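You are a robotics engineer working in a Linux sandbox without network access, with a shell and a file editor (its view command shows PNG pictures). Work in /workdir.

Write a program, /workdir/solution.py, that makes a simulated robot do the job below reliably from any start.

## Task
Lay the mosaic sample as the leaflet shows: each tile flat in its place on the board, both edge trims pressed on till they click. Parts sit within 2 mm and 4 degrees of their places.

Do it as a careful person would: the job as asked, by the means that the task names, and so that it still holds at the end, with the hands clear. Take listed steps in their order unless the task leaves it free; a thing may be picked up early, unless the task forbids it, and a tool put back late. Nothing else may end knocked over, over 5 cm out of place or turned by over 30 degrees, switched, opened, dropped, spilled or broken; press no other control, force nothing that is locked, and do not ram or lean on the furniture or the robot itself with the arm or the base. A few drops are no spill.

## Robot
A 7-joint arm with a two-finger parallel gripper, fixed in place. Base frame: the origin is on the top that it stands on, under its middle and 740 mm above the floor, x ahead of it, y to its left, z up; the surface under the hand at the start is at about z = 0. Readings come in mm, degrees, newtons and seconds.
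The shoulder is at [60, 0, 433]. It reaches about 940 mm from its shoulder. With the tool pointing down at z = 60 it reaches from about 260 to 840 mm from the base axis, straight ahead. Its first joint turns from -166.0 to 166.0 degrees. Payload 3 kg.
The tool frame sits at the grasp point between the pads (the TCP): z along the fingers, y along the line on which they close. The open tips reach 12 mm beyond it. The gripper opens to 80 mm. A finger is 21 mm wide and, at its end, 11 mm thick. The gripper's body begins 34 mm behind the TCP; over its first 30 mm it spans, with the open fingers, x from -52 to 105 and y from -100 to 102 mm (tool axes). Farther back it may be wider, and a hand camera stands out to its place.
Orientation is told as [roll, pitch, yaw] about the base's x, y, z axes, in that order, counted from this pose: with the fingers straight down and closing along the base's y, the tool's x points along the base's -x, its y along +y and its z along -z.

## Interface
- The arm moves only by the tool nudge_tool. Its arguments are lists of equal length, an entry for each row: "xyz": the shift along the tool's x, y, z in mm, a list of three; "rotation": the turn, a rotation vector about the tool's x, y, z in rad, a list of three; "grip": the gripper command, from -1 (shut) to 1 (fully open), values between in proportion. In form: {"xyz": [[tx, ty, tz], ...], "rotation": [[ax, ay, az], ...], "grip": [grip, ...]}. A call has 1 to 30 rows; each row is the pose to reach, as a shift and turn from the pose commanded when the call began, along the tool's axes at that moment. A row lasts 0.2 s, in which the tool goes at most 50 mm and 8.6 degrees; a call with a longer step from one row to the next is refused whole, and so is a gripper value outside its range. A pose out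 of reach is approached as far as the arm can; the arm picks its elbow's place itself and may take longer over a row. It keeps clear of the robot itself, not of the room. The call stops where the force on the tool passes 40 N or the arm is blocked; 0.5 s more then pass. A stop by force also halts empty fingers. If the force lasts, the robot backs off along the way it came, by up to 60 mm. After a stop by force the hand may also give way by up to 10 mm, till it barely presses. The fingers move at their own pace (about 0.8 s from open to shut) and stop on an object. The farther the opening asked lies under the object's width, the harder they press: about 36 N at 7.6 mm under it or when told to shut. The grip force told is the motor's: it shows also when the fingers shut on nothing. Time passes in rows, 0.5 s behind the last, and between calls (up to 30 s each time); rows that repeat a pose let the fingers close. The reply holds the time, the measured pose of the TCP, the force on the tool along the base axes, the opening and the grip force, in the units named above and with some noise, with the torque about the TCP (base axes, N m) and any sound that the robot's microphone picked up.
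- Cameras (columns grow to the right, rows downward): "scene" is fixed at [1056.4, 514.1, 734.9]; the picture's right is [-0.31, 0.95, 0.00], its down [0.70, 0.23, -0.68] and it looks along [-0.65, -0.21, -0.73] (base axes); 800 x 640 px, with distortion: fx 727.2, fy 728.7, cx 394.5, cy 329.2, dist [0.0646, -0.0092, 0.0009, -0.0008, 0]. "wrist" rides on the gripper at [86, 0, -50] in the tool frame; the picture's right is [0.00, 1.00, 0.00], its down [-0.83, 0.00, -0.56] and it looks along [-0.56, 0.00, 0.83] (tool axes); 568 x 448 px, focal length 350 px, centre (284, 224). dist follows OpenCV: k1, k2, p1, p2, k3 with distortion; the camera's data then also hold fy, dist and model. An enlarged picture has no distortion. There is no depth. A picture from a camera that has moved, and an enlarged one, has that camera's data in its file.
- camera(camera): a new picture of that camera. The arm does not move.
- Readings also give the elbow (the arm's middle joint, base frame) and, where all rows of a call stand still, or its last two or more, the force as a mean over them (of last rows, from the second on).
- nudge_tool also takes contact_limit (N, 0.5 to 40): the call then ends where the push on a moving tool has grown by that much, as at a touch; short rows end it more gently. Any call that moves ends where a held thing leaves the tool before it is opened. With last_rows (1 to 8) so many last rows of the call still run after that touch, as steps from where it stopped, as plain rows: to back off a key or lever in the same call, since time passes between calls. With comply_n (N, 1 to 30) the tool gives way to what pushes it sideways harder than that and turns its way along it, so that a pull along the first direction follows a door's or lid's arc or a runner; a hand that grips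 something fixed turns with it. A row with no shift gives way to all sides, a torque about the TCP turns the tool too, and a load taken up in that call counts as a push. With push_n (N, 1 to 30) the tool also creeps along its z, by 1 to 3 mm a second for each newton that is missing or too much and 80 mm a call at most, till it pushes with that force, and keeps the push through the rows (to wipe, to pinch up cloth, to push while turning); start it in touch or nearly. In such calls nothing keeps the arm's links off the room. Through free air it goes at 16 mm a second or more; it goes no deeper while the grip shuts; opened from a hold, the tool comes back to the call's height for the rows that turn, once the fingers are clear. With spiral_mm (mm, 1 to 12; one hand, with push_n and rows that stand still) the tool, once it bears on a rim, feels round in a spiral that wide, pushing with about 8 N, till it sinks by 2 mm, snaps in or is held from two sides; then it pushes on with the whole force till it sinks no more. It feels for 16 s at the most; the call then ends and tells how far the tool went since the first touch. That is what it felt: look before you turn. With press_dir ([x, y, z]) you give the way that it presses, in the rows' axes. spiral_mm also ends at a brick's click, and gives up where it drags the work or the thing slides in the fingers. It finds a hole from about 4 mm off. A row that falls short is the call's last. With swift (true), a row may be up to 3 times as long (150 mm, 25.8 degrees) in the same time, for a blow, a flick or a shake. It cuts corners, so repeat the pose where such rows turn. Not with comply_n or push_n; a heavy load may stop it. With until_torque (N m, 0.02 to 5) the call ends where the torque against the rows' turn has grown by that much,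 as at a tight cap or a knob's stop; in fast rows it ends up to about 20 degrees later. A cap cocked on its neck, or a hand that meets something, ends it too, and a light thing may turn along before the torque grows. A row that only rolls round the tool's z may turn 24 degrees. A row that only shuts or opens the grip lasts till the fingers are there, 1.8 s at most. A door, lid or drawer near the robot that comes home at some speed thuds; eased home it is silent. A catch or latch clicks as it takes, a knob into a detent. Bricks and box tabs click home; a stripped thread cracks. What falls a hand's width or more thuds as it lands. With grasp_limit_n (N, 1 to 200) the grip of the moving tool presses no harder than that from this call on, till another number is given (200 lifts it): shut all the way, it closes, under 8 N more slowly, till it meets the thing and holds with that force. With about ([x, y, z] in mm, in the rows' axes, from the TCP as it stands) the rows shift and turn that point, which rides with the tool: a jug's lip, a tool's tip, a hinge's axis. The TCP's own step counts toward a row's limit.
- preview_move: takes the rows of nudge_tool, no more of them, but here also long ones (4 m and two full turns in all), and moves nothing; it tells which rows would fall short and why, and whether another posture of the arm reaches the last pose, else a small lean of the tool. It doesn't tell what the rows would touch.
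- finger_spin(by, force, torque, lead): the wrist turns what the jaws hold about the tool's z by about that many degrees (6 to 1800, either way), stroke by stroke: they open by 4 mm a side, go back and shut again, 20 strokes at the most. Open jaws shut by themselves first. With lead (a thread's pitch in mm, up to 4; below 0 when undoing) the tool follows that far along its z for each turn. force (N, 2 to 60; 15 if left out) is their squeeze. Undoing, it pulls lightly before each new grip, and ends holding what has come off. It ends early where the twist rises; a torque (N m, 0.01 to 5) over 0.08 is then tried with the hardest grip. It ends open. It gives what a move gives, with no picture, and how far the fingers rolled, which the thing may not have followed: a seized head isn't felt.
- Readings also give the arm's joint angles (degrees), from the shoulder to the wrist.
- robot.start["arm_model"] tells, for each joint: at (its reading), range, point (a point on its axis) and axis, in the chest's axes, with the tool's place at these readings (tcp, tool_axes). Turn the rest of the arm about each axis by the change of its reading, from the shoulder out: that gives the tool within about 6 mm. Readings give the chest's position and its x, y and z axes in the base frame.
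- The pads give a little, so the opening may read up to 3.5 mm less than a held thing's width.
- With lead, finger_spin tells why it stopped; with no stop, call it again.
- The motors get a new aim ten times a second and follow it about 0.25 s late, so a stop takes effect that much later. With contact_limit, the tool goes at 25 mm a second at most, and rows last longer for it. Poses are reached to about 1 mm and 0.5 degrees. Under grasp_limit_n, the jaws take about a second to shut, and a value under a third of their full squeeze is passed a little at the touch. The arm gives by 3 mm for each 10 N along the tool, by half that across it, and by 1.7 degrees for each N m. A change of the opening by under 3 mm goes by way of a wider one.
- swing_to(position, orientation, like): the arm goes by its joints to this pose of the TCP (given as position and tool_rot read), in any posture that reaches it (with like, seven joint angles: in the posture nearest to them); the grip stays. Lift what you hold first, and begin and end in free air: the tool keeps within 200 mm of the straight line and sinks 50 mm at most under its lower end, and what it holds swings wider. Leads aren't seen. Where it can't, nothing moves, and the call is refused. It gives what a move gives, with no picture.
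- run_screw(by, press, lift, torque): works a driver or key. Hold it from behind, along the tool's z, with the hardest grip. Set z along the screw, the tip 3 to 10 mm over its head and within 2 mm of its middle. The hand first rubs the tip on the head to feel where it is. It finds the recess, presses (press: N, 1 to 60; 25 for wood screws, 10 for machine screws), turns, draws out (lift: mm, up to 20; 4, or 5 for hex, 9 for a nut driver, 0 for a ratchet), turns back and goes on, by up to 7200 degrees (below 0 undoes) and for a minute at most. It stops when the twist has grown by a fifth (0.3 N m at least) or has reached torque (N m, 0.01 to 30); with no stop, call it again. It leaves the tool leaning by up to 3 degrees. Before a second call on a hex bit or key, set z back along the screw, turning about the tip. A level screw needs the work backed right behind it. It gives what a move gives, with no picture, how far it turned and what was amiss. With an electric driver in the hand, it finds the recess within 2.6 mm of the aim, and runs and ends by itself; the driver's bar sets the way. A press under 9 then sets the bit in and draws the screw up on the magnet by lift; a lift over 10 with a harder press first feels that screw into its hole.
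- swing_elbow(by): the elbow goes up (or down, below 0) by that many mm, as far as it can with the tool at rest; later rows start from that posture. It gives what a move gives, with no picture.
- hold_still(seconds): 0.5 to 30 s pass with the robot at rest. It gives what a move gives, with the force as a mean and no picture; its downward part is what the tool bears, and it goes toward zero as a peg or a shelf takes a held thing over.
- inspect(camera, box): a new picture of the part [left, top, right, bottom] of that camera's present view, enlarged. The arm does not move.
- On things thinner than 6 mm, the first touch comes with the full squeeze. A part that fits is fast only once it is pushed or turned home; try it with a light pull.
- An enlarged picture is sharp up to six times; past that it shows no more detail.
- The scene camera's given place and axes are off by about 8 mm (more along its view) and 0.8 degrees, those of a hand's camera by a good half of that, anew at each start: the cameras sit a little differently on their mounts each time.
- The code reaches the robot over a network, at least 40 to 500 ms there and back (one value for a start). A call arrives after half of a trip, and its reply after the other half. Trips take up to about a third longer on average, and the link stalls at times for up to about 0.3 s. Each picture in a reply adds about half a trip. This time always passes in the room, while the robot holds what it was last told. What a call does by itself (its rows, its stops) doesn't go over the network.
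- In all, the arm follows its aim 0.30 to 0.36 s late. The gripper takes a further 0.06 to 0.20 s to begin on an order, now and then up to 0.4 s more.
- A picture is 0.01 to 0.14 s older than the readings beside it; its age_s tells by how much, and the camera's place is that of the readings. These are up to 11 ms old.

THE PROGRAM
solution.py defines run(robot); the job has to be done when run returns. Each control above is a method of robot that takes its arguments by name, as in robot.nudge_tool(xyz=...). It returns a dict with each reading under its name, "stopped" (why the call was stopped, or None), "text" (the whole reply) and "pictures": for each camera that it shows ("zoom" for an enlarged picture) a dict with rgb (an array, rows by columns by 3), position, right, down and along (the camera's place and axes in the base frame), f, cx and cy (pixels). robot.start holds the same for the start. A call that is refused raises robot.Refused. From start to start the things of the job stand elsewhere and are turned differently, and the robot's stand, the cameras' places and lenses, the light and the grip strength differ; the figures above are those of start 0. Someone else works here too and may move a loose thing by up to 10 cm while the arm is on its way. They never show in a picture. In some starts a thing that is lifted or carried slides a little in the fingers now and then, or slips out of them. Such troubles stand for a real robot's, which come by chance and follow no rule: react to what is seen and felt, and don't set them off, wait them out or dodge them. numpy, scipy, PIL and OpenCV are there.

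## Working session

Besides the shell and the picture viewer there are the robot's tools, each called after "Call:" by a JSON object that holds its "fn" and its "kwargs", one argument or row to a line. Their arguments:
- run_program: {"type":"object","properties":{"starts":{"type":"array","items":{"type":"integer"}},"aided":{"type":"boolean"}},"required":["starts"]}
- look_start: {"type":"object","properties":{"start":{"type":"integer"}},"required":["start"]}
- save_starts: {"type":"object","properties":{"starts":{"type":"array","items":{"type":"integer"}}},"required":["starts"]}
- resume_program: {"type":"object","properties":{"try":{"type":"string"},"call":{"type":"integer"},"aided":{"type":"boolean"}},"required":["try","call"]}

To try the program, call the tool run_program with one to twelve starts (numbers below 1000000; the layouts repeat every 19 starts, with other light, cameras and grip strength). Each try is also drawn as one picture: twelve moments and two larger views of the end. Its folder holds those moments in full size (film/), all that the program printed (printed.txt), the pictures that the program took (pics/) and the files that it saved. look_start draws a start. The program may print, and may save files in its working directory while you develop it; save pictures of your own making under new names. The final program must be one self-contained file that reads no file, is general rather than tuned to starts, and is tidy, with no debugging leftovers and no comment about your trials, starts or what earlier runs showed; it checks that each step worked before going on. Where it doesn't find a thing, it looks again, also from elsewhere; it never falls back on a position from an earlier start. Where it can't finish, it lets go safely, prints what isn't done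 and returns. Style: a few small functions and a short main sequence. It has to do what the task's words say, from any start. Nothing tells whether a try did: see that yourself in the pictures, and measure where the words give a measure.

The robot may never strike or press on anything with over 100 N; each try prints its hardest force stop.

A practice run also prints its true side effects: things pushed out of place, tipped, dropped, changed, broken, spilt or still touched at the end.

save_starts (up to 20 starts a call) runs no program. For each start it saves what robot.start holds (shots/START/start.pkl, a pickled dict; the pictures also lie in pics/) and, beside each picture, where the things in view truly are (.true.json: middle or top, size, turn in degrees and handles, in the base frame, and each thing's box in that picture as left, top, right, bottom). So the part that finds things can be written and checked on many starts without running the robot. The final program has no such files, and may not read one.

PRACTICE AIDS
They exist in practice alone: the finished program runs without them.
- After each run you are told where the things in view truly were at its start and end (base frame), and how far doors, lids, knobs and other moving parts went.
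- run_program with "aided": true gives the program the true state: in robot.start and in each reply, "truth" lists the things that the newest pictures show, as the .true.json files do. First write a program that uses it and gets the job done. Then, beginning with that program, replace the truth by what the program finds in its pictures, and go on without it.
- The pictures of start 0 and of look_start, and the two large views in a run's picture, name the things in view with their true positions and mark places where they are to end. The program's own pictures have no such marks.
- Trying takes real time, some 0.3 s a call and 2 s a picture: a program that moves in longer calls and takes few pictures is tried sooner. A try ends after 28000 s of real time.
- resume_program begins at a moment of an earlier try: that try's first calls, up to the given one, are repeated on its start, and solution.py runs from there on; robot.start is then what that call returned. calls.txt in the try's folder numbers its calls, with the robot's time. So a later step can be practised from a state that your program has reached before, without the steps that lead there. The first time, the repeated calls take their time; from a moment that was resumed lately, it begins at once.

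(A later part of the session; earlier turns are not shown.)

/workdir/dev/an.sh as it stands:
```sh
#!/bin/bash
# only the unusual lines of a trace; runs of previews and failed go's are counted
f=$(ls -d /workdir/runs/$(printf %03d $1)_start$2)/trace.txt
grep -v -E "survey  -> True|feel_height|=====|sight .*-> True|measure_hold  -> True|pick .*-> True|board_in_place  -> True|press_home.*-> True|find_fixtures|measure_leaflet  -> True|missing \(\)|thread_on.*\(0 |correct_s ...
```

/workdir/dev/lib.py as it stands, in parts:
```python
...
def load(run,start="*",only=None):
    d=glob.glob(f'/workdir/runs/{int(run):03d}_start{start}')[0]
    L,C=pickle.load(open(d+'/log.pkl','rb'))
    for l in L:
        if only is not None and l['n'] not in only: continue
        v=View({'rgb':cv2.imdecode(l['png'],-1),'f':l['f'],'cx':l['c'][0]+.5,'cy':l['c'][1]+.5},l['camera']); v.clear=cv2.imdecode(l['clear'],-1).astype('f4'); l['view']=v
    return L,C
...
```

Call:
{"fn": "run_program", "kwargs": {
  "starts": [130,131,132,133,134,135,136,137,138,144],
  "aided": true
}}

```text
start 130: the program ran to its end; ended at 3429 s after 1784 calls; force stops 0; side effects: none; picture: runs/045_start130/film.png
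truly, at the start (base frame, mm): sample board middle [379.0, -21.0, 11.0], turned 179.0 degrees; large mosaic tile middle [485.0, 253.0, 5.0], turned 73.0 degrees; long mosaic tile middle [222.0, -13.0, 5.0], turned -126.0 degrees; small mosaic tile middle [628.0, 232.0, 5.0], turned 124.0 degrees; long mosaic tile middle [179.0, 125.0, 5.0], turned -175.0 degrees; long mosaic tile middle [639.0, 10.0, 5.0], turned 14.0 degrees; large mosaic tile middle [381.0, 212.0, 5.0], turned -33.0 degrees; long mosaic tile middle [247.0, 225.0, 5.0], turned 32.0 degrees; small mosaic tile middle [249.0, 159.0, 5.0], turned 95.0 degrees; small mosaic tile middle [464.0, 172.0, 5.0], turned -131.0 degrees; long mosaic tile middle [574.0, 155.0, 5.0], turned 171.0 degrees; edge trim middle [421.0, 103.0, 6.0], turned 3.0 degrees; edge trim middle [741.0, 50.0, 6.0], turned 119.0 degrees
truly, at the end (base frame, mm): sample board middle [379.0, -21.0, 11.0], turned 179.0 degrees; large mosaic tile middle [431.0, -35.0, 21.0], turned -1.0 degrees; long mosaic tile middle [432.0, 3.0, 21.0], turned 179.0 degrees; small mosaic tile middle [393.0, -48.0, 21.0], turned -2.0 degrees; long mosaic tile middle [393.0, -9.0, 21.0], turned 89.0 degrees; long mosaic tile middle [353.0, -46.0, 21.0], turned 179.0 degrees; large mosaic tile middle [354.0, -8.0, 21.0], turned -1.0 degrees; long mosaic tile middle [247.0, 225.0, 5.0], turned 32.0 degrees; small mosaic tile middle [387.0, -31.0, 31.0], turned 94.0 degrees; small mosaic tile middle [464.0, 172.0, 5.0], turned -131.0 degrees; long mosaic tile middle [534.0, 114.0, 5.0], turned 171.0 degrees; edge trim middle [378.0, 92.0, 6.0], turned -6.0 degrees; edge trim middle [741.0, 50.0, 6.0], turned 119.0 degrees; leaflet middle [378.0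, 414.0, 133.0], turned 4.0 degrees
TROUBLE the blue small tile could not be laid
Stopped: the blue small tile could not be laid
Not laid: blue small tile, black long tile, blue long tile, teal small tile, gold edge trim, gold edge trim
calls 1784 pics 300 real 1982 cpu 439 mem 332

start 131: the program ran to its end; ended at 951 s after 666 calls; force stops 0; side effects: none; picture: runs/045_start131/film.png
truly, at the start (base frame, mm): sample board middle [470.0, -247.0, 11.0], turned 4.0 degrees; large mosaic tile middle [761.0, -185.0, 5.0], turned -40.0 degrees; long mosaic tile middle [290.0, -305.0, 5.0], turned 5.0 degrees; small mosaic tile middle [508.0, -16.0, 5.0], turned 177.0 degrees; long mosaic tile middle [158.0, -197.0, 5.0], turned 102.0 degrees; long mosaic tile middle [686.0, -139.0, 5.0], turned -176.0 degrees; large mosaic tile middle [298.0, -212.0, 5.0], turned -13.0 degrees; long mosaic tile middle [176.0, -323.0, 5.0], turned -104.0 degrees; small mosaic tile middle [630.0, -18.0, 5.0], turned 6.0 degrees; small mosaic tile middle [847.0, -128.0, 5.0], turned -50.0 degrees; long mosaic tile middle [699.0, -308.0, 5.0], turned 78.0 degrees; edge trim middle [382.0, -113.0, 6.0], turned -5.0 degrees; edge trim middle [505.0, -66.0, 6.0], turned -2.0 degrees
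truly, at the end (base frame, mm): sample board middle [470.0, -247.0, 11.0], turned 4.0 degrees; large mosaic tile middle [417.0, -237.0, 21.0], turned 93.0 degrees; long mosaic tile middle [419.0, -276.0, 21.0], turned 4.0 degrees; small mosaic tile middle [455.0, -222.0, 21.0], turned -177.0 degrees; long mosaic tile middle [458.0, -261.0, 21.0], turned 94.0 degrees; long mosaic tile middle [494.0, -219.0, 21.0], turned -176.0 degrees; large mosaic tile middle [496.0, -259.0, 21.0], turned 4.0 degrees; long mosaic tile middle [534.0, -230.0, 21.0], turned -86.0 degrees; small mosaic tile middle [536.0, -269.0, 21.0], turned -85.0 degrees; small mosaic tile middle [558.0, -216.0, 21.0], turned -176.0 degrees; long mosaic tile middle [561.0, -255.0, 21.0], turned 93.0 degrees; edge trim middle [479.0, -199.0, 22.0], turned -176.0 degrees; edge trim middle [485.0, -294.0, 22.0], turned 3.0 degrees; leaflet middle [580.0, 143.0, 133.0], turned -4.0 degrees
All tiles and both trims are laid.
calls 666 pics 75 real 592 cpu 12 mem 179

start 132: the program ran to its end; ended at 1142 s after 772 calls; force stops 0; side effects: none; picture: runs/045_start132/film.png
truly, at the start (base frame, mm): sample board middle [438.0, -35.0, 11.0], turned 0.0 degrees; large mosaic tile middle [644.0, -90.0, 5.0], turned -85.0 degrees; long mosaic tile middle [253.0, -137.0, 5.0], turned 137.0 degrees; small mosaic tile middle [754.0, 137.0, 5.0], turned -41.0 degrees; long mosaic tile middle [275.0, -28.0, 5.0], turned -45.0 degrees; long mosaic tile middle [499.0, -149.0, 5.0], turned 116.0 degrees; large mosaic tile middle [360.0, 139.0, 5.0], turned 10.0 degrees; long mosaic tile middle [204.0, 23.0, 5.0], turned -61.0 degrees; small mosaic tile middle [157.0, -47.0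, 5.0], turned 38.0 degrees; small mosaic tile middle [742.0, 83.0, 5.0], turned -58.0 degrees; long mosaic tile middle [850.0, 62.0, 5.0], turned -13.0 degrees; edge trim middle [529.0, 69.0, 6.0], turned -3.0 degrees; edge trim middle [507.0, 164.0, 6.0], turned -3.0 degrees; leaflet middle [428.0, 359.0, 133.0], turned 10.0 degrees
truly, at the end (base frame, mm): sample board middle [438.0, -35.0, 11.0], turned 0.0 degrees; large mosaic tile middle [385.0, -22.0, 21.0], turned -90.0 degrees; long mosaic tile middle [385.0, -61.0, 21.0], turned 180.0 degrees; small mosaic tile middle [424.0, -9.0, 21.0], turned 0.0 degrees; long mosaic tile middle [424.0, -48.0, 21.0], turned -91.0 degrees; long mosaic tile middle [463.0, -9.0, 21.0], turned -180.0 degrees; large mosaic tile middle [463.0, -48.0, 21.0], turned -90.0 degrees; long mosaic tile middle [502.0, -22.0, 21.0], turned -90.0 degrees; small mosaic tile middle [502.0, -61.0, 21.0], turned 180.0 degrees; small mosaic tile middle [528.0, -9.0, 21.0], turned -180.0 degrees; long mosaic tile middle [528.0, -48.0, 21.0], turned -90.0 degrees; edge trim middle [450.0, -83.0, 22.0], turned 0.0 degrees; edge trim middle [450.0, 13.0, 22.0], turned 0.0 degrees; leaflet middle [428.0, 359.0, 133.0], turned 10.0 degrees
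All tiles and both trims are laid.
calls 772 pics 80 real 732 cpu 28 mem 187

start 133: the program ran to its end; ended at 1039 s after 746 calls; force stops 0; side effects: none; picture: runs/045_start133/film.png
truly, at the start (base frame, mm): sample board middle [448.0, 270.0, 11.0], turned -134.0 degrees; large mosaic tile middle [603.0, 480.0, 5.0], turned 135.0 degrees; long mosaic tile middle [624.0, 313.0, 5.0], turned 148.0 degrees; small mosaic tile middle [551.0, 418.0, 5.0], turned -131.0 degrees; long mosaic tile middle [235.0, 47.0, 5.0], turned 155.0 degrees; long mosaic tile middle [654.0, 433.0, 5.0], turned 74.0 degrees; large mosaic tile middle [303.0, 117.0, 5.0], turned -121.0 degrees; long mosaic tile middle [353.0, 30.0, 5.0], turned 173.0 degrees; small mosaic tile middle [434.0, 463.0, 5.0], turned 3.0 degrees; small mosaic tile middle [570.0, 632.0, 5.0], turned 76.0 degrees; long mosaic tile middle [513.0, 480.0, 5.0], turned 37.0 degrees; edge trim middle [407.0, 533.0, 6.0], turned 45.0 degrees; edge trim middle [338.0, 323.0, 6.0], turned 40.0 degrees; leaflet middle [258.0, 592.0, 133.0], turned 41.0 degrees
truly, at the end (base frame, mm): sample board middle [448.0, 270.0, 11.0], turned -134.0 degrees; large mosaic tile middle [495.0, 299.0, 21.0], turned 46.0 degrees; long mosaic tile middle [467.0, 326.0, 21.0], turned -134.0 degrees; small mosaic tile middle [477.0, 262.0, 21.0], turned 136.0 degrees; long mosaic tile middle [448.0, 289.0, 21.0], turned 136.0 degrees; long mosaic tile middle [449.0, 234.0, 21.0], turned -134.0 degrees; large mosaic tile middle [421.0, 261.0, 21.0], turned -44.0 degrees; long mosaic tile middle [413.0, 215.0, 21.0], turned 137.0 degrees; small mosaic tile middle [385.0, 243.0, 21.0], turned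 46.0 degrees; small mosaic tile middle [405.0, 187.0, 21.0], turned 136.0 degrees; long mosaic tile middle [377.0, 215.0, 21.0], turned -44.0 degrees; edge trim middle [475.0, 228.0, 22.0], turned 46.0 degrees; edge trim middle [406.0, 295.0, 22.0], turned 46.0 degrees; leaflet middle [258.0, 592.0, 133.0], turned 41.0 degrees
All tiles and both trims are laid.
calls 746 pics 78 real 668 cpu 15 mem 181

start 134: the program ran to its end; ended at 1009 s after 753 calls; force stops 0; side effects: none; picture: runs/045_start134/film.png
truly, at the start (base frame, mm): sample board middle [403.0, -250.0, 11.0], turned -3.0 degrees; large mosaic tile middle [675.0, -310.0, 5.0], turned 93.0 degrees; long mosaic tile middle [199.0, -307.0, 5.0], turned -165.0 degrees; small mosaic tile middle [307.0, -356.0, 5.0], turned -42.0 degrees; long mosaic tile middle [237.0, -228.0, 5.0], turned -42.0 degrees; long mosaic tile middle [574.0, -259.0, 5.0], turned 38.0 degrees; large mosaic tile middle [149.0, -196.0, 5.0], turned -69.0 degrees; long mosaic tile middle [275.0, -45.0, 5.0], turned -44.0 degrees; small mosaic tile middle [342.0, -5.0, 5.0], turned 147.0 degrees; small mosaic tile middle [764.0, -241.0, 5.0], turned 140.0 degrees; long mosaic tile middle [755.0, -145.0, 5.0], turned -19.0 degrees; edge trim middle [451.0, -78.0, 6.0], turned 5.0 degrees; edge trim middle [624.0, -87.0, 6.0], turned 105.0 degrees; leaflet middle [463.0, 166.0, 133.0], turned 8.0 degrees
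truly, at the end (base frame, mm): sample board middle [403.0, -250.0, 11.0], turned -3.0 degrees; large mosaic tile middle [351.0, -235.0, 21.0], turned 177.0 degrees; long mosaic tile middle [349.0, -273.0, 21.0], turned -2.0 degrees; small mosaic tile middle [391.0, -224.0, 21.0], turned -3.0 degrees; long mosaic tile middle [389.0, -262.0, 21.0], turned -93.0 degrees; long mosaic tile middle [430.0, -225.0, 21.0], turned -3.0 degrees; large mosaic tile middle [427.0, -264.0, 21.0], turned 177.0 degrees; long mosaic tile middle [468.0, -240.0, 21.0], turned 88.0 degrees; small mosaic tile middle [466.0, -279.0, 21.0], turned -3.0 degrees; small mosaic tile middle [495.0, -229.0, 21.0], turned 87.0 degrees; long mosaic tile middle [493.0, -267.0, 21.0], turned -93.0 degrees; edge trim middle [413.0, -299.0, 22.0], turned -3.0 degrees; edge trim middle [417.0, -203.0, 22.0], turned -3.0 degrees; leaflet middle [463.0, 166.0, 133.0], turned 8.0 degrees
All tiles and both trims are laid.
calls 753 pics 77 real 653 cpu 16 mem 193

start 135: the program ran to its end; ended at 1233 s after 872 calls; force stops 0; side effects: none; picture: runs/045_start135/film.png
truly, at the start (base frame, mm): sample board middle [563.0, -194.0, 11.0], turned 3.0 degrees; large mosaic tile middle [846.0, -112.0, 5.0], turned 118.0 degrees; long mosaic tile middle [532.0, 31.0, 5.0], turned -21.0 degrees; small mosaic tile middle [704.0, -290.0, 5.0], turned -2.0 degrees; long mosaic tile middle [413.0, -247.0, 5.0], turned 85.0 degrees; long mosaic tile middle [808.0, -258.0, 5.0], turned 90.0 degrees; large mosaic tile middle [351.0, -115.0, 5.0], turned 15.0 degrees; long mosaic tile middle [289.0, -150.0, 5.0], turned 84.0 degrees; small mosaic tile middle [339.0, -264.0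, 5.0], turned -44.0 degrees; small mosaic tile middle [640.0, -79.0, 5.0], turned -18.0 degrees; long mosaic tile middle [665.0, -7.0, 5.0], turned -58.0 degrees; edge trim middle [746.0, -150.0, 6.0], turned 76.0 degrees; edge trim middle [421.0, -36.0, 6.0], turned -15.0 degrees
truly, at the end (base frame, mm): sample board middle [563.0, -194.0, 11.0], turned 3.0 degrees; large mosaic tile middle [510.0, -185.0, 21.0], turned 93.0 degrees; long mosaic tile middle [512.0, -223.0, 21.0], turned 3.0 degrees; small mosaic tile middle [548.0, -169.0, 21.0], turned 93.0 degrees; long mosaic tile middle [550.0, -208.0, 21.0], turned 93.0 degrees; long mosaic tile middle [587.0, -167.0, 21.0], turned 2.0 degrees; large mosaic tile middle [589.0, -206.0, 21.0], turned 3.0 degrees; long mosaic tile middle [627.0, -178.0, 21.0], turned 93.0 degrees; small mosaic tile middle [629.0, -217.0, 21.0], turned -178.0 degrees; small mosaic tile middle [652.0, -164.0, 21.0], turned 93.0 degrees; long mosaic tile middle [654.0, -203.0, 21.0], turned -86.0 degrees; edge trim middle [572.0, -146.0, 22.0], turned 3.0 degrees; edge trim middle [578.0, -242.0, 22.0], turned -177.0 degrees; leaflet middle [495.0, 196.0, 133.0], turned 6.0 degrees
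All tiles and both trims are laid.
calls 872 pics 112 real 736 cpu 38 mem 302

start 136: the program ran to its end; ended at 1338 s after 967 calls; force stops 0; side effects: none; picture: runs/045_start136/film.png
truly, at the start (base frame, mm): sample board middle [476.0, 285.0, 11.0], turned 45.0 degrees; large mosaic tile middle [474.0, 528.0, 5.0], turned -2.0 degrees; long mosaic tile middle [389.0, 102.0, 5.0], turned -72.0 degrees; small mosaic tile middle [691.0, 468.0, 5.0], turned 25.0 degrees; long mosaic tile middle [246.0, 86.0, 5.0], turned -175.0 degrees; long mosaic tile middle [555.0, 463.0, 5.0], turned 109.0 degrees; large mosaic tile middle [331.0, 184.0, 5.0], turned 45.0 degrees; long mosaic tile middle [305.0, 14.0, 5.0], turned -172.0 degrees; small mosaic tile middle [196.0, 336.0, 5.0], turned 58.0 degrees; small mosaic tile middle [675.0, 519.0, 5.0], turned 108.0 degrees; long mosaic tile middle [596.0, 246.0, 5.0], turned 180.0 degrees; edge trim middle [381.0, 345.0, 6.0], turned 31.0 degrees; edge trim middle [346.0, 447.0, 6.0], turned 41.0 degrees; leaflet middle [231.0, 581.0, 133.0], turned 47.0 degrees
truly, at the end (base frame, mm): sample board middle [476.0, 285.0, 11.0], turned 45.0 degrees; large mosaic tile middle [430.0, 257.0, 21.0], turned -135.0 degrees; long mosaic tile middle [457.0, 229.0, 21.0], turned 45.0 degrees; small mosaic tile middle [448.0, 293.0, 21.0], turned 45.0 degrees; long mosaic tile middle [475.0, 266.0, 21.0], turned 135.0 degrees; long mosaic tile middle [475.0, 321.0, 21.0], turned 45.0 degrees; large mosaic tile middle [503.0, 294.0, 21.0], turned -135.0 degrees; long mosaic tile middle [512.0, 340.0, 21.0], turned -45.0 degrees; small mosaic tile middle [540.0, 312.0, 21.0], turned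 -45.0 degrees; small mosaic tile middle [522.0, 367.0, 21.0], turned -45.0 degrees; long mosaic tile middle [549.0, 340.0, 21.0], turned 135.0 degrees; edge trim middle [518.0, 260.0, 22.0], turned 45.0 degrees; edge trim middle [450.0, 328.0, 22.0], turned 45.0 degrees; leaflet middle [231.0, 581.0, 133.0], turned 47.0 degrees
All tiles and both trims are laid.
calls 967 pics 107 real 814 cpu 57 mem 300

start 137: the program ran to its end; ended at 1053 s after 757 calls; force stops 0; side effects: none; picture: runs/045_start137/film.png
truly, at the start (base frame, mm): sample board middle [518.0, -291.0, 11.0], turned -101.0 degrees; large mosaic tile middle [786.0, -361.0, 5.0], turned -7.0 degrees; long mosaic tile middle [104.0, -240.0, 5.0], turned 106.0 degrees; small mosaic tile middle [639.0, -165.0, 5.0], turned 90.0 degrees; long mosaic tile middle [301.0, -377.0, 5.0], turned 19.0 degrees; long mosaic tile middle [702.0, -239.0, 5.0], turned 29.0 degrees; large mosaic tile middle [350.0, -250.0, 5.0], turned -117.0 degrees; long mosaic tile middle [228.0, -215.0, 5.0], turned 4.0 degrees; small mosaic tile middle [175.0, -170.0, 5.0], turned 125.0 degrees; small mosaic tile middle [702.0, -178.0, 5.0], turned -33.0 degrees; long mosaic tile middle [778.0, -194.0, 5.0], turned 152.0 degrees; edge trim middle [630.0, -97.0, 6.0], turned -158.0 degrees; edge trim middle [430.0, -102.0, 6.0], turned -28.0 degrees; leaflet middle [462.0, 83.0, 133.0], turned -2.0 degrees
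truly, at the end (base frame, mm): sample board middle [518.0, -291.0, 11.0], turned -101.0 degrees; large mosaic tile middle [541.0, -242.0, 21.0], turned -11.0 degrees; long mosaic tile middle [503.0, -234.0, 21.0], turned 79.0 degrees; small mosaic tile middle [547.0, -283.0, 21.0], turned 79.0 degrees; long mosaic tile middle [508.0, -275.0, 21.0], turned -10.0 degrees; long mosaic tile middle [540.0, -320.0, 21.0], turned -101.0 degrees; large mosaic tile middle [501.0, -314.0, 21.0], turned 169.0 degrees; long mosaic tile middle [519.0, -357.0, 21.0], turned 169.0 degrees; small mosaic tile middle [481.0, -349.0, 21.0], turned -101.0 degrees; small mosaic tile middle [527.0, -385.0, 21.0], turned -101.0 degrees; long mosaic tile middle [488.0, -378.0, 21.0], turned 169.0 degrees; edge trim middle [563.0, -312.0, 22.0], turned 79.0 degrees; edge trim middle [469.0, -294.0, 22.0], turned -101.0 degrees; leaflet middle [463.0, 86.0, 133.0], turned -1.0 degrees
All tiles and both trims are laid.
calls 757 pics 77 real 639 cpu 16 mem 180

start 138: the program ran to its end; ended at 1190 s after 797 calls; force stops 0; side effects: none; picture: runs/045_start138/film.png
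truly, at the start (base frame, mm): sample board middle [338.0, -235.0, 11.0], turned 0.0 degrees; large mosaic tile middle [393.0, -336.0, 5.0], turned 95.0 degrees; long mosaic tile middle [146.0, -271.0, 5.0], turned -96.0 degrees; small mosaic tile middle [728.0, -165.0, 5.0], turned 46.0 degrees; long mosaic tile middle [124.0, -163.0, 5.0], turned 75.0 degrees; long mosaic tile middle [621.0, -141.0, 5.0], turned 152.0 degrees; large mosaic tile middle [449.0, -24.0, 5.0], turned 87.0 degrees; long mosaic tile middle [-23.0, -197.0, 5.0], turned 179.0 degrees; small mosaic tile middle [53.0, -231.0, 5.0], turned -152.0 degrees; small mosaic tile middle [676.0, -255.0, 5.0], turned -15.0 degrees; long mosaic tile middle [648.0, -331.0, 5.0], turned -30.0 degrees; edge trim middle [290.0, -119.0, 6.0], turned 171.0 degrees; edge trim middle [536.0, -184.0, 6.0], turned -85.0 degrees
truly, at the end (base frame, mm): sample board middle [338.0, -235.0, 11.0], turned 0.0 degrees; large mosaic tile middle [285.0, -222.0, 21.0], turned 90.0 degrees; long mosaic tile middle [285.0, -261.0, 21.0], turned -180.0 degrees; small mosaic tile middle [324.0, -209.0, 21.0], turned 1.0 degrees; long mosaic tile middle [324.0, -248.0, 21.0], turned 90.0 degrees; long mosaic tile middle [363.0, -209.0, 21.0], turned 180.0 degrees; large mosaic tile middle [363.0, -248.0, 21.0], turned 1.0 degrees; long mosaic tile middle [402.0, -222.0, 21.0], turned 90.0 degrees; small mosaic tile middle [402.0, -261.0, 21.0], turned 89.0 degrees; small mosaic tile middle [428.0, -209.0, 21.0], turned 90.0 degrees; long mosaic tile middle [428.0, -248.0, 21.0], turned -90.0 degrees; edge trim middle [350.0, -283.0, 22.0], turned 0.0 degrees; edge trim middle [350.0, -187.0, 22.0], turned 180.0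 degrees; leaflet middle [445.0, 148.0, 133.0], turned 9.0 degrees
All tiles and both trims are laid.
calls 797 pics 75 real 715 cpu 17 mem 180

start 144: the program ran to its end; ended at 1440 s after 899 calls; force stops 0; side effects: none; picture: runs/045_start144/film.png
truly, at the start (base frame, mm): sample board middle [530.0, -226.0, 11.0], turned 9.0 degrees; large mosaic tile middle [682.0, -15.0, 5.0], turned -159.0 degrees; long mosaic tile middle [212.0, -70.0, 5.0], turned 42.0 degrees; small mosaic tile middle [804.0, -298.0, 5.0], turned -5.0 degrees; long mosaic tile middle [242.0, -181.0, 5.0], turned 100.0 degrees; long mosaic tile middle [838.0, -151.0, 5.0], turned 2.0 degrees; large mosaic tile middle [532.0, -351.0, 5.0], turned -4.0 degrees; long mosaic tile middle [366.0, -259.0, 5.0], turned -6.0 degrees; small mosaic tile middle [311.0, -232.0, 5.0], turned 164.0 degrees; small mosaic tile middle [731.0, -118.0, 5.0], turned 174.0 degrees; long mosaic tile middle [784.0, -243.0, 5.0], turned 131.0 degrees; edge trim middle [482.0, -98.0, 6.0], turned 2.0 degrees; edge trim middle [505.0, -32.0, 6.0], turned -171.0 degrees
truly, at the end (base frame, mm): sample board middle [530.0, -226.0, 11.0], turned 9.0 degrees; large mosaic tile middle [476.0, -221.0, 21.0], turned -171.0 degrees; long mosaic tile middle [481.0, -260.0, 21.0], turned -171.0 degrees; small mosaic tile middle [513.0, -203.0, 21.0], turned -81.0 degrees; long mosaic tile middle [518.0, -241.0, 21.0], turned 98.0 degrees; long mosaic tile middle [551.0, -197.0, 21.0], turned -171.0 degrees; large mosaic tile middle [557.0, -235.0, 21.0], turned -81.0 degrees; long mosaic tile middle [591.0, -204.0, 21.0], turned 98.0 degrees; small mosaic tile middle [598.0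, -242.0, 21.0], turned -171.0 degrees; small mosaic tile middle [616.0, -187.0, 21.0], turned 99.0 degrees; long mosaic tile middle [622.0, -225.0, 21.0], turned 99.0 degrees; edge trim middle [549.0, -272.0, 22.0], turned -171.0 degrees; edge trim middle [535.0, -177.0, 22.0], turned -171.0 degrees; leaflet middle [497.0, 139.0, 133.0], turned -1.0 degrees
All tiles and both trims are laid.
calls 899 pics 82 real 796 cpu 21 mem 178
```

```bash
cd /workdir/dev; ./an.sh 45 130 165 "noted" | head -75
```

```text
 20 32 measure_board 1 -> True ([ 3.1 -1.26 1.29 -3.39 4.11 -3.95 -1.32 0.77 0.1 ] 0.88 5 1) 
   (10 previews, 10 body ; 2 go failed 58 78 go [221.59 -13.58 38.5 160.72 0. ] -> False )
 65 94 pick white long tile G[221.6 -13.6 16.4 150.7 -12. ] o64.81812228969167 -> False 
 71 99 shove white long tile <generator object pushes at 0x7f9cd8aac7c0> -> False 
 84 125 pick gold edge trim G[496. 107.5 15.5 184.1 0. ] o28 -> False 
 84 125 take_rake white long tile -> True 
 96 158 rake white long tile -> None 
 96 158 free_up white long tile -> None [5.1]
 102 172 set_down -> None 
   (18 previews, 18 body ; 4 go failed 128 190 go [226.2 -4.72 38.5 201.76 0. ] -> False )
 135 201 pick white long tile G[228.5 -2.5 14.5 206.8 0. ] o45.016141538134285 -> False 
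   (2 previews, 2 body ; 0 go failed)
 147 223 set_down -> None 
 186 280 measure_board 0.10 -> True ([ 0.93 -0.04 -0.68 0.92 0.44 -0.04 0.18 -0.32 0.12] 0.82 6 2) 
 188 280 heard thud place/carry/board_in_place/keep_record/go (439.10 -25.70 199.70)
 191 285 board_in_place -> False ([0.45 1.6 0.16] [0.05 0.07 0.06] 0.94) 
 218 327 measure_board 0.10 -> True ([-0.65 -0.44 -0.45 0.39 -0.37 0.07 0.27 -0.15 -0.1 ] 0.83 6 2) 
 223 332 board_in_place -> False ([0.7 1.12 0.32] [0.05 0.06 0.06] 0.88) 
 254 395 press_home white long tile -> False (4.00 3.90 4.00) 
 260 406 change_on_board white long tile -> [444.9 -0.6 28. 132. 0. 0. ] 0.42 
 270 423 fit_freely white long tile [444.9 -0.6 28. 132. 0. 0. ] -> ([438.9 -27.3 28.3 95.6 -4.3 -1.2] 0.63) 
 270 423 find_dropped white long tile -> None 
 276 437 pick white long tile G[438.9 -27.3 34.1 95.6 0. ] o37.0 -> False 
 282 448 set_down -> None 
 388 606 pick teal long tile G[179.6 124.5 17.8 186.3 -25. ] o37.0 -> False 
 398 626 set_down -> None 
 617 957 measure_board 0.10 -> True ([ 1.35 0.93 -0.04 0.55 1.14 0.19 0.11 -0.16 0.24] 0.89 6 2) 
 622 966 board_in_place -> False ([0.57 1.22 0.08] [0.07 0.06 0.09] 0.86) 
 646 1010 press_home blue small tile -> False (-5.00) 
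 655 1030 change_on_board blue small tile -> None 0.11 
 679 1073 sight blue small tile -> False 
 707 1119 fit_freely blue small tile [560.9 158.4 10. 78. 0. 0. ] -> ([585. 152.7 13.3 81.7 0. 3. ] 0.33) 
 737 1181 fit_freely blue small tile [315.2 6.4 26. 179.5 0. 0. ] -> ([314.1 5.1 23.1 91.3 -10. -6.5] 0.45) 
 737 1181 find_dropped blue small tile -> None [13.3]
 737 1181 free_up blue small tile -> None 
 744 1221 change_on_board blue small tile -> None 0.11 
 768 1264 sight blue small tile -> False 
 787 1296 fit_freely blue small tile [560.9 158.4 10. 78. 0. 0. ] -> ([585.2 152.8 12.9 -6.4 4.8 5.8] 0.35) 
 817 1358 fit_freely blue small tile [314.1 5.1 23.1 91.3 -10. -6.5] -> ([314.4 4.8 23.1 179.9 -1. -7. ] 0.45) 
 817 1358 find_dropped blue small tile -> None [11.4]
 817 1358 free_up blue small tile -> None 
 824 1398 change_on_board blue small tile -> None 0.09 
 848 1441 sight blue small tile -> False 
 876 1487 fit_freely blue small tile [560.9 158.4 10. 81. 0. 0. ] -> ([585.2 152.2 13.4 82.9 -3.5 2.1] 0.33) 
 906 1548 fit_freely blue small tile [314.4 4.8 23.1 179.9 -1. -7. ] -> ([314.4 4.7 23.1 179.7 0.2 -9.3] 0.45) 
 906 1548 find_dropped blue small tile -> None [13.3]
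 906 1548 free_up blue small tile -> None 
 913 1588 change_on_board blue small tile -> None 0.09 
 937 1631 sight blue small tile -> False 
 956 1663 fit_freely blue small tile [560.9 158.4 10. 84. 0. 0. ] -> ([585. 152.9 13. 83.8 -2.7 1.7] 0.35) 
 986 1724 fit_freely blue small tile [314.4 4.7 23.1 179.7 0.2 -9.3] -> ([315. 4.9 23.1 89.7 -5.7 6.5] 0.45) 
 986 1724 find_dropped blue small tile -> None [11.1]
 986 1724 free_up blue small tile -> None 
 993 1764 change_on_board blue small tile -> None 0.10 
1017 1807 sight blue small tile -> False 
1045 1853 fit_freely blue small tile [560.9 158.4 10. 78. 0. 0. ] -> ([585.1 153. 13.2 170.6 0.1 -1.7] 0.34) 
1075 1914 fit_freely blue small tile [315. 4.9 23.1 89.7 -5.7 6.5] -> ([314.9 4.7 23.2 179.2 -7. -8.6] 0.46) 
1075 1914 find_dropped blue small tile -> None [12.7]
1075 1914 free_up blue small tile -> None 
1082 1954 change_on_board blue small tile -> None 0.15 
1106 1998 sight blue small tile -> False 
1125 2030 fit_freely blue small tile [560.9 158.4 10. 78. 0. 0. ] -> ([585.6 153.3 13.1 80.1 6.9 2.4] 0.35) 
1155 2091 fit_freely blue small tile [314.9 4.7 23.2 179.2 -7. -8.6] -> ([314.2 4.8 23.1 -89.6 9.6 3.5] 0.45) 
1155 2091 find_dropped blue small tile -> None [12.0]
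1155 2091 free_up blue small tile -> None 
1162 2132 change_on_board blue small tile -> None 0.15 
1186 2176 sight blue small tile -> False 
1214 2224 fit_freely blue small tile [560.9 158.4 10. 81. 0. 0. ] -> ([585.4 152.7 13.3 -5.5 4. 3.2] 0.35) 
1244 2285 fit_freely blue small tile [314.2 4.8 23.1 -89.6 9.6 3.5] -> ([315. 5. 23.2 -0.1 3.6 10.7] 0.44) 
1244 2285 find_dropped blue small tile -> None [14.8]
1260 2348 pick blue small tile G[312.3 14.2 37.5 109.6 28. ] o42.453333144589266 -> False 
1268 2366 change_on_board blue small tile -> None 0.08 
1292 2409 sight blue small tile -> False 
1311 2441 fit_freely blue small tile [560.9 158.4 10. 78. 0. 0. ] -> ([582.8 163.6 20.9 170.9 -2.9 81.9] 0.30) 
1341 2502 fit_freely blue small tile [315. 5. 23.2 -0.1 3.6 10.7] -> ([314.2 5.1 23.4 90.1 -12.2 -3.9] 0.44) [4.2]
```

```bash
cd /workdir/dev; ./an.sh 45 137 165 | head -20; python3 - <<'E'
import pickle
L,C=pickle.load(open('/workdir/runs/045_start137/log.pkl','rb'))
last=None
for l in L:
    t=[t for t in l['truth'] or [] if t['name'].startswith('leaflet')]
    if t and (t[0]['centre'],t[0]['yaw'])!=last: last=(t[0]['centre'],t[0]['yaw']); print(l['n'],l['tag'],l['part'],last)
    elif t: seen=l['n']; print(seen,end=' ')
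E
```

```text
 31 37 measure_board 1 -> True ([ 2.19 -0.31 -0.33 1.02 -1.84 -0.66 -0.05 -0.19 0.22] 0.98 8 4) 
 38 46 STOP go the arm was blocked (forearm on somethin (394.20 114.60 338.50) (0.10 0.20 -0.30) 80.00
 45 64 STOP go the arm was blocked (forearm on somethin (389.50 133.20 339.40) (-0.20 0.60 -0.10) 80.00
   (0 previews, 0 body ; 1 go failed 45 65 go [384.5 143.5 340. 0. 0. ] -> False )
 120 173 pick blue large tile G[ 785.7 -360.5 17.4 173.3 20. ] o63.00000000000001 -> False 
 125 182 set_down -> None 
 362 496 pick blue small tile G[ 174.8 -169.7 16.4 125.1 -12. ] o37.0 -> False 
 367 504 set_down -> None 
 571 779 STOP place/thread_on the force on the tool changed by as much (466.50 -308.00 38.10) (-0.70 0.20 0.60) 13.60
 595 815 swap_trims gold edge trim -> False 
 601 827 shove gold edge trim <generator object pushes at 0x7fd6b3b247c0> -> True 
2 find_fixtures None ([462.0, 83.0, 133.0], -2.0)
6 9 12 15 20 23 26 31 36 46 47 50 81 97 110 149 167 180 196 211 226 229 241 245 252 265 268 277 281 286 301 305 318 322 335 348 356 374 385 390 396 411 418 425 433 440 455 458 465 495 498 511 539 545 557 561 573 592 595 604 sight 11 ([463.0, 86.0, 133.0], -1.0)
614 618 624 645 646 
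```

```bash
cd /workdir/dev; wc -l src/*.py; cat src/85_look.py
```

```text
   45 src/10_kit.py
   64 src/20_geo.py
   50 src/30_view.py
   60 src/40_pattern.py
  106 src/50_edges.py
   51 src/55_outline.py
  146 src/60_parts.py
  184 src/70_arm.py
  266 src/80_bench.py
  264 src/85_look.py
  496 src/90_job.py
 1732 total


# ---------------------------------------------------------------- looking round

def look_spots(bench, point, yaws, offsets, lean=0.0):
    """Reachable spots that face a point from the given (distance, height) offsets, with nothing between."""
    for (distance, z), yaw in itertools.product(offsets, yaws):
        spot = make_spot(at_height(point - distance * frame(yaw=yaw)[:3, 0], z), yaw, lean)
        sight_line = np.linspace((frame(*spot) @ bench.mount)[:3, 3], point, 30)
        if in_reach(spot) and bench.hand_room(spot) > 15 and bench.room(sight_line) > 3:
            yield spot


def go_to_one(bench, spots, tries=6):
    """Move to the first of some spots that the arm can get to."""
    return any(bench.go(spot) for spot in itertools.islice(spots, tries))


def yaws_near(yaw, step=30):
    return yaw + np.array(sorted(range(-180, 180, step), key=abs))


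def find_fixtures(bench):
    """Find the board and the leaflet roughly: with the scene camera, else from over where that points."""
    bench.arm.rise(340)
    views = [bench.look("scene")]
    aim = views[0].point_at(views[0].centre, 0)
    spots = (np.r_[SHOULDER[:2] + reach * frame(yaw=azimuth(aim) + turn)[:2, 0], 340, azimuth(aim) + roll, 0]
             for reach, turn in ((400, 0), (580, 0), (400, -25), (400, 25)) for roll in (0, 90, 180, -90))
    while True:
        for view in views:
            if bench.leaflet is None:
                bench.leaflet = find_pattern(view, LEAFLET_PATTERN)
            if bench.board is None:
                bench.board = find_pattern(view, bench.board_pattern())
        if bench.board is not None and bench.leaflet is not None:
            return
        if not go_to_one(bench, spots):
            raise Trouble("the board or the leaflet is nowhere to be seen")
        views = [bench.look("scene"), bench.look()]


def measure_board(bench, mount_spread):
    """Fit the board's frame, and the seat of the hand camera, to views from all sides."""
    views, rolls = [], [-90, 0, 90, 180]
    for roll in rolls if roll_of(bench.arm.spot) < 45 else rolls[::-1]:
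        for offset in ((50, 200), (0, 85)) if roll % 180 or not views else ((0, 85), (50, 200)):
            yaws = azimuth(bench.middle) + roll + np.array([0, 12, -12])
            if go_to_one(bench, look_spots(bench, bench.middle, yaws, [offset])):
                views.append(bench.look())
    rough = [find_pattern(view, bench.board_pattern()) for view in views if view.camera[2, 3] > 200]
    rough = [unframe(inverse(bench.board) @ pose) for pose in rough if pose is not None]
    if len(views) < 4 or not rough:
        return False
    set_board(bench, bench.board @ frame(*np.median(rough, 0)))
    changes, _, share = fit_edges(
        [(bench.hide_laid(view), board_edges) for view in views],
        lambda c, view: (bench.board @ frame(c[0], c[1], 0, c[2]), view.camera @ frame(*c[3:])),
        np.r_[20, 20, 5, np.repeat([5, 0.6], 3) * mount_spread], (12, 8, 4, 2, 1.2, 1.2), signed=True)
    measure_board.dbg = changes, share, len(views), len(rough)
    if share > 0.6:
        set_board(bench, bench.board @ frame(changes[0], changes[1], 0, changes[2]))
        bench.camera_error["wrist"] = bench.camera_error["wrist"] @ frame(*changes[3:])
    return share > 0.6


def set_board(bench, pose):
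    bench.board = pose
    for part in bench.parts:
        if part.laid:
            part.pose = pose @ part.place


def fit_level(looks, pose, reaches, **options):
    """Slide and turn a frame on the table till its edges fit. Returns it, its errors and the share that fits."""
    changes, errors, share = fit_edges(looks, lambda c, view: (pose @ frame(c[0], c[1], 0, c[2]), view.camera),
                                       np.ones(3) * reaches[0], reaches, **options)
    return pose @ frame(changes[0], changes[1], 0, changes[2]), errors, share


def measure_leaflet(bench):
    yaws = yaws_near(unframe(bench.leaflet)[3] + 90, 20)
    spots = look_spots(bench, apply(bench.leaflet, (0, -15, 5)), yaws, [(150, 320), (220, 320)], 10)
    for spot in itertools.islice(spots, 4):
        if bench.go(spot):
            view = bench.look()
            rough = find_pattern(view, LEAFLET_PATTERN)
            if rough is not None:
                pose, _, share = fit_level([(view, leaflet_edges)], rough, (8, 5, 4), spacing=10)
                bench.leaflet = pose if share > 0.3 else rough
                return True
    return False


def correct_scene_camera(bench):
    """Shift the scene camera till it sees the board and the leaflet where the hand camera found them."""
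    view = bench.look("scene")
    pairs = [(pattern[0][::10], pose, find_pattern(view, pattern))
             for pattern, pose in ((BOARD_PATTERN, bench.board), (LEAFLET_PATTERN, bench.leaflet))]

    def cost(changes):
        misses = [view.project(apply(pose, points), view.camera @ frame(*changes)) - view.project(apply(seen, points))
                  for points, pose, seen in pairs if seen is not None]
        return np.concatenate([changes / (8, 8, 14, 0.8, 0.8, 0.8)] + [miss.ravel() / 8 for miss in misses])

    bench.camera_error["scene"] = frame(*least_squares(cost, np.zeros(6)).x)
    correct_scene_camera.dbg = unframe(bench.camera_error["scene"]), [seen is not None for _, _, seen in pairs]


def survey(bench, wanted):
    """Look from high up, from one place after another, till the wanted parts are found."""
    lookouts = list(itertools.product((0, 180, 90), (0, -280, 280)))
    for _ in lookouts:
        if all(part.pose is not None for part in wanted):
            break
        turn, along = lookouts[bench.surveys % len(lookouts)]
        bench.surveys += 1
        point = bench.middle + bench.leaflet[:3, :3] @ (along, 80, 0)
        spots = look_spots(bench, point, yaws_near(azimuth(point) + turn), [(100, 300), (200, 300), (280, 300)])
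        if go_to_one(bench, (spot for spot in spots if radius(spot) > 380)):
            bench.note_parts(bench.look(), point, 400)
            bench.note_parts(bench.look("scene"), bench.middle, 540)
    return all(part.pose is not None for part in wanted)


def keep_record(bench):
    """Take a view of the board, against which anything that falls on it will show."""
    bench.arm.opening = 80
    spots = look_spots(bench, bench.middle, yaws_near(bench.arm.spot[3]), [(60, 200)])
    if not go_to_one(bench, spots):
        raise Trouble("the board cannot be looked over")
    view = bench.look()
    for part in bench.parts:
        if part.pose is not None and not part.laid:
            view.hide(part.body(margin=6))
    bench.record = bench.arm.spot, view


def get_ready(bench):
    find_fixtures(bench)
    aloft = bench.arm.spot
    if not (measure_board(bench, 1) or measure_board(bench, 1)):
        raise Trouble("the board cannot be made out clearly")
    if not measure_leaflet(bench):
        raise Trouble("the leaflet cannot be made out clearly")
    bench.go(aloft)
    correct_scene_camera(bench)
    bench.note_parts(bench.look("scene"), bench.middle, 540)
    survey(bench, bench.parts)
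    tiles = [part.body(margin=10) for part in bench.parts if part.pose is not None and part.size != TRIM]
    bench.table = np.concatenate([*tiles, bench.board_points(), bench.leaflet_points(), [(0, 0, 0)]])
    keep_record(bench)


def sight(bench, part):
    """Measure a loose part from close by. False, and its pose forgotten, if it is not about there."""
    bench.arm.opening, tried = 80, []
    for _ in range(5):
        before = part.pose[:3, 3]
        yaws = [grasp.spot[3] for grasp in grasps(bench, part, part.pose)] + list(yaws_near(bench.arm.spot[3]))
        yaws = [yaw for yaw in yaws if all(abs(wrap(yaw - old)) > 50 for old in tried)]
        offsets = [(0, 90), (45, 130)] if part.size != TRIM and not tried else []
        offsets += [(45, 170), (110, 190), (150, 240), (220, 240), (220, 130)]
        if not go_to_one(bench, look_spots(bench, before, yaws, offsets), 12):
            break
        view = bench.look()
        seen = bench.note_parts(view, before, 240).get(part)
        if seen is None:
            tried.append(bench.arm.spot[3])
        elif np.linalg.norm(seen.pose[:3, 3] - before) < 25:
            part.pose = seen.pose
            if part.size != TRIM:
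                looks = [(view, lambda eye: part_edges(part.size, eye))]
                pose, _, share = fit_level(looks, seen.pose, (3, 2, 1.2), spacing=3)
                part.pose = pose if share > 0.5 else seen.pose
                bench.table = np.r_[bench.table, part.body(margin=10)]
            sight.dbg = seen.score, seen.whole, seen.colour, part.pose
            return True
        else:
            tried = []
    bench.forget(part)
    return False


# ---------------------------------------------------------------- finding a part that fell

def change_on_board(bench, part):
    """The rough pose of a part that has come to lie on or against the board since the record, or None."""
    bench.arm.opening, (spot, before) = 80, bench.record
    if not bench.go(spot):
        return None
    now, ground = bench.look(), ground_grid(bench.middle, 210, 28.0)
    clear = np.all([sample(view.clear, view.project(ground)) > 0.99 for view in (before, now)], 0)
    old, new = (cv2.GaussianBlur(sample(tints(view.rgb), view.project(ground)), (0, 0), 0.8) for view in (before, now))
    change = np.linalg.norm((new - old - np.median((new - old)[clear], 0)) * (0.6, 1.3, 1.3), axis=2)
    near = box_distance(apply(inverse(bench.board), ground) - BOARD_MIDDLE, *bounds(BOARD_SIZE)) < part.size[0] / 2 + 20
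    likeness = np.float32(np.log10(change.clip(0.08, 0.8) / 0.08) * clear * near)
    eye = now.camera[:3, 3] - bench.middle
    score, _, yaw, at = best_stencil(likeness, [part.size], eye[:2] / eye[2])
    change_on_board.dbg = score
    return frame(*ground[at[1], at[0]], yaw) if score > 0.25 else None


def resting_poses(bench, part, size, rough, count):
    """Random ways for a box to lie round a rough pose, level or tilted as what is under it lets it sink."""
    ground = ground_grid(rough[:2, 3], 180, 0)
    relief = np.max([pose[2, 3] * (abs(apply(inverse(pose), ground)[..., :2]) < np.divide(box[:2], 2)).all(-1)
                     for pose, box in bench.things(part)], 0)
    spread = (40, 20, 0, 8, 0, 0) if part.size == TRIM else (22, 22, 0, 90, 0, 0)
    poses = frame(*rough[:2, 3], 0, unframe(rough)[3]) @ frames(CHANCE.uniform(-1, 1, (count, 6)) * spread)
    foot = lattice(*(corner[:2] for corner in bounds(size, -1.5)), 7)
    cells = (foot @ poses[:, :2, :2].transpose(0, 2, 1) + poses[:, None, :2, 3] - ground[0, 0, :2]) / CELL
    under, tilts = sample(np.float32(relief), cells), lattice((-30, -30), (30, 30), 5)
    lifts = np.array([(under + np.float32(foot @ np.tan(np.radians((lean, -roll))))).max(1) for lean, roll in tilts])
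    lifts += np.linalg.norm(tilts, axis=1)[:, None] / 100
    seats = np.c_[np.zeros((count, 2)), lifts.min(0), np.zeros(count), tilts[lifts.argmin(0)]]
    return poses @ frames(seats) @ frame(z=size[2])


def fit_fallen(bench, part, rough, views):
    """The pose of a part, however it may lean or stand on edge, and how well that fits some views."""
    blurred, sharp = ([(view, edge_field(view, blur)) for view in views] for blur in (4.0, 2.0))
    length, width, height = part.size
    seeds = resting_poses(bench, part, part.size, rough, 40000)
    if part.size != TRIM:
        on_edge = resting_poses(bench, part, (length, height, width), rough, 20000)
        seeds = np.r_[seeds, on_edge @ frame(0, -height / 2, -width / 2, 0, 0, 90)]
    seeds = rank_poses(blurred, part.size, seeds)[0][:100]
    spread = (5, 2.5, 4, 1, 2, 12) if part.size == TRIM else (2.5, 2.5, 4.5, 4, 9, 9)
    return search_pose(sharp, part.size, seeds, spread, 15000)


def fit_freely(bench, part, rough):
    """Look at a fallen part from three sides; returns its pose and the score of that."""
    views, first = [], bench.arm.spot[3]
    offsets = [(70, 200), (130, 220)] if part.size == TRIM else [(10, 120), (60, 150), (130, 200)]
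    for turn in (0, 120, 240):
        if go_to_one(bench, look_spots(bench, rough[:3, 3], first + turn + np.array([0, 25, -25]), offsets)):
            views.append(bench.look())
    return fit_fallen(bench, part, rough, views) if views else (rough, 0)


def landing_places(bench, part):
    """Where a part may lie that slipped out or did not seat: at the board, on the table, or where it was let go."""
    guess = part.pose
    yield change_on_board(bench, part)
    if guess is not None and sight(bench, part) or survey(bench, [part]):
        yield part.pose
    yield guess


def find_dropped(bench, part):
    """Find how a lost part lies, going on to the next likely place while the fit is doubtful."""
    part.dropped, best, pose = True, 0.25, None
    for rough in landing_places(bench, part):
        fitted, score = (None, 0) if rough is None else fit_freely(bench, part, rough)
        if score > best:
            best, pose = score, fitted
        if best > 0.42:
            break
    if pose is not None:
        x, y, _, yaw, _, _ = unframe(pose)
        part.pose = frame(x, y, part.size[2], yaw) if part.lies_flat(pose) else pose
    part.dropped = part.pose is None
```

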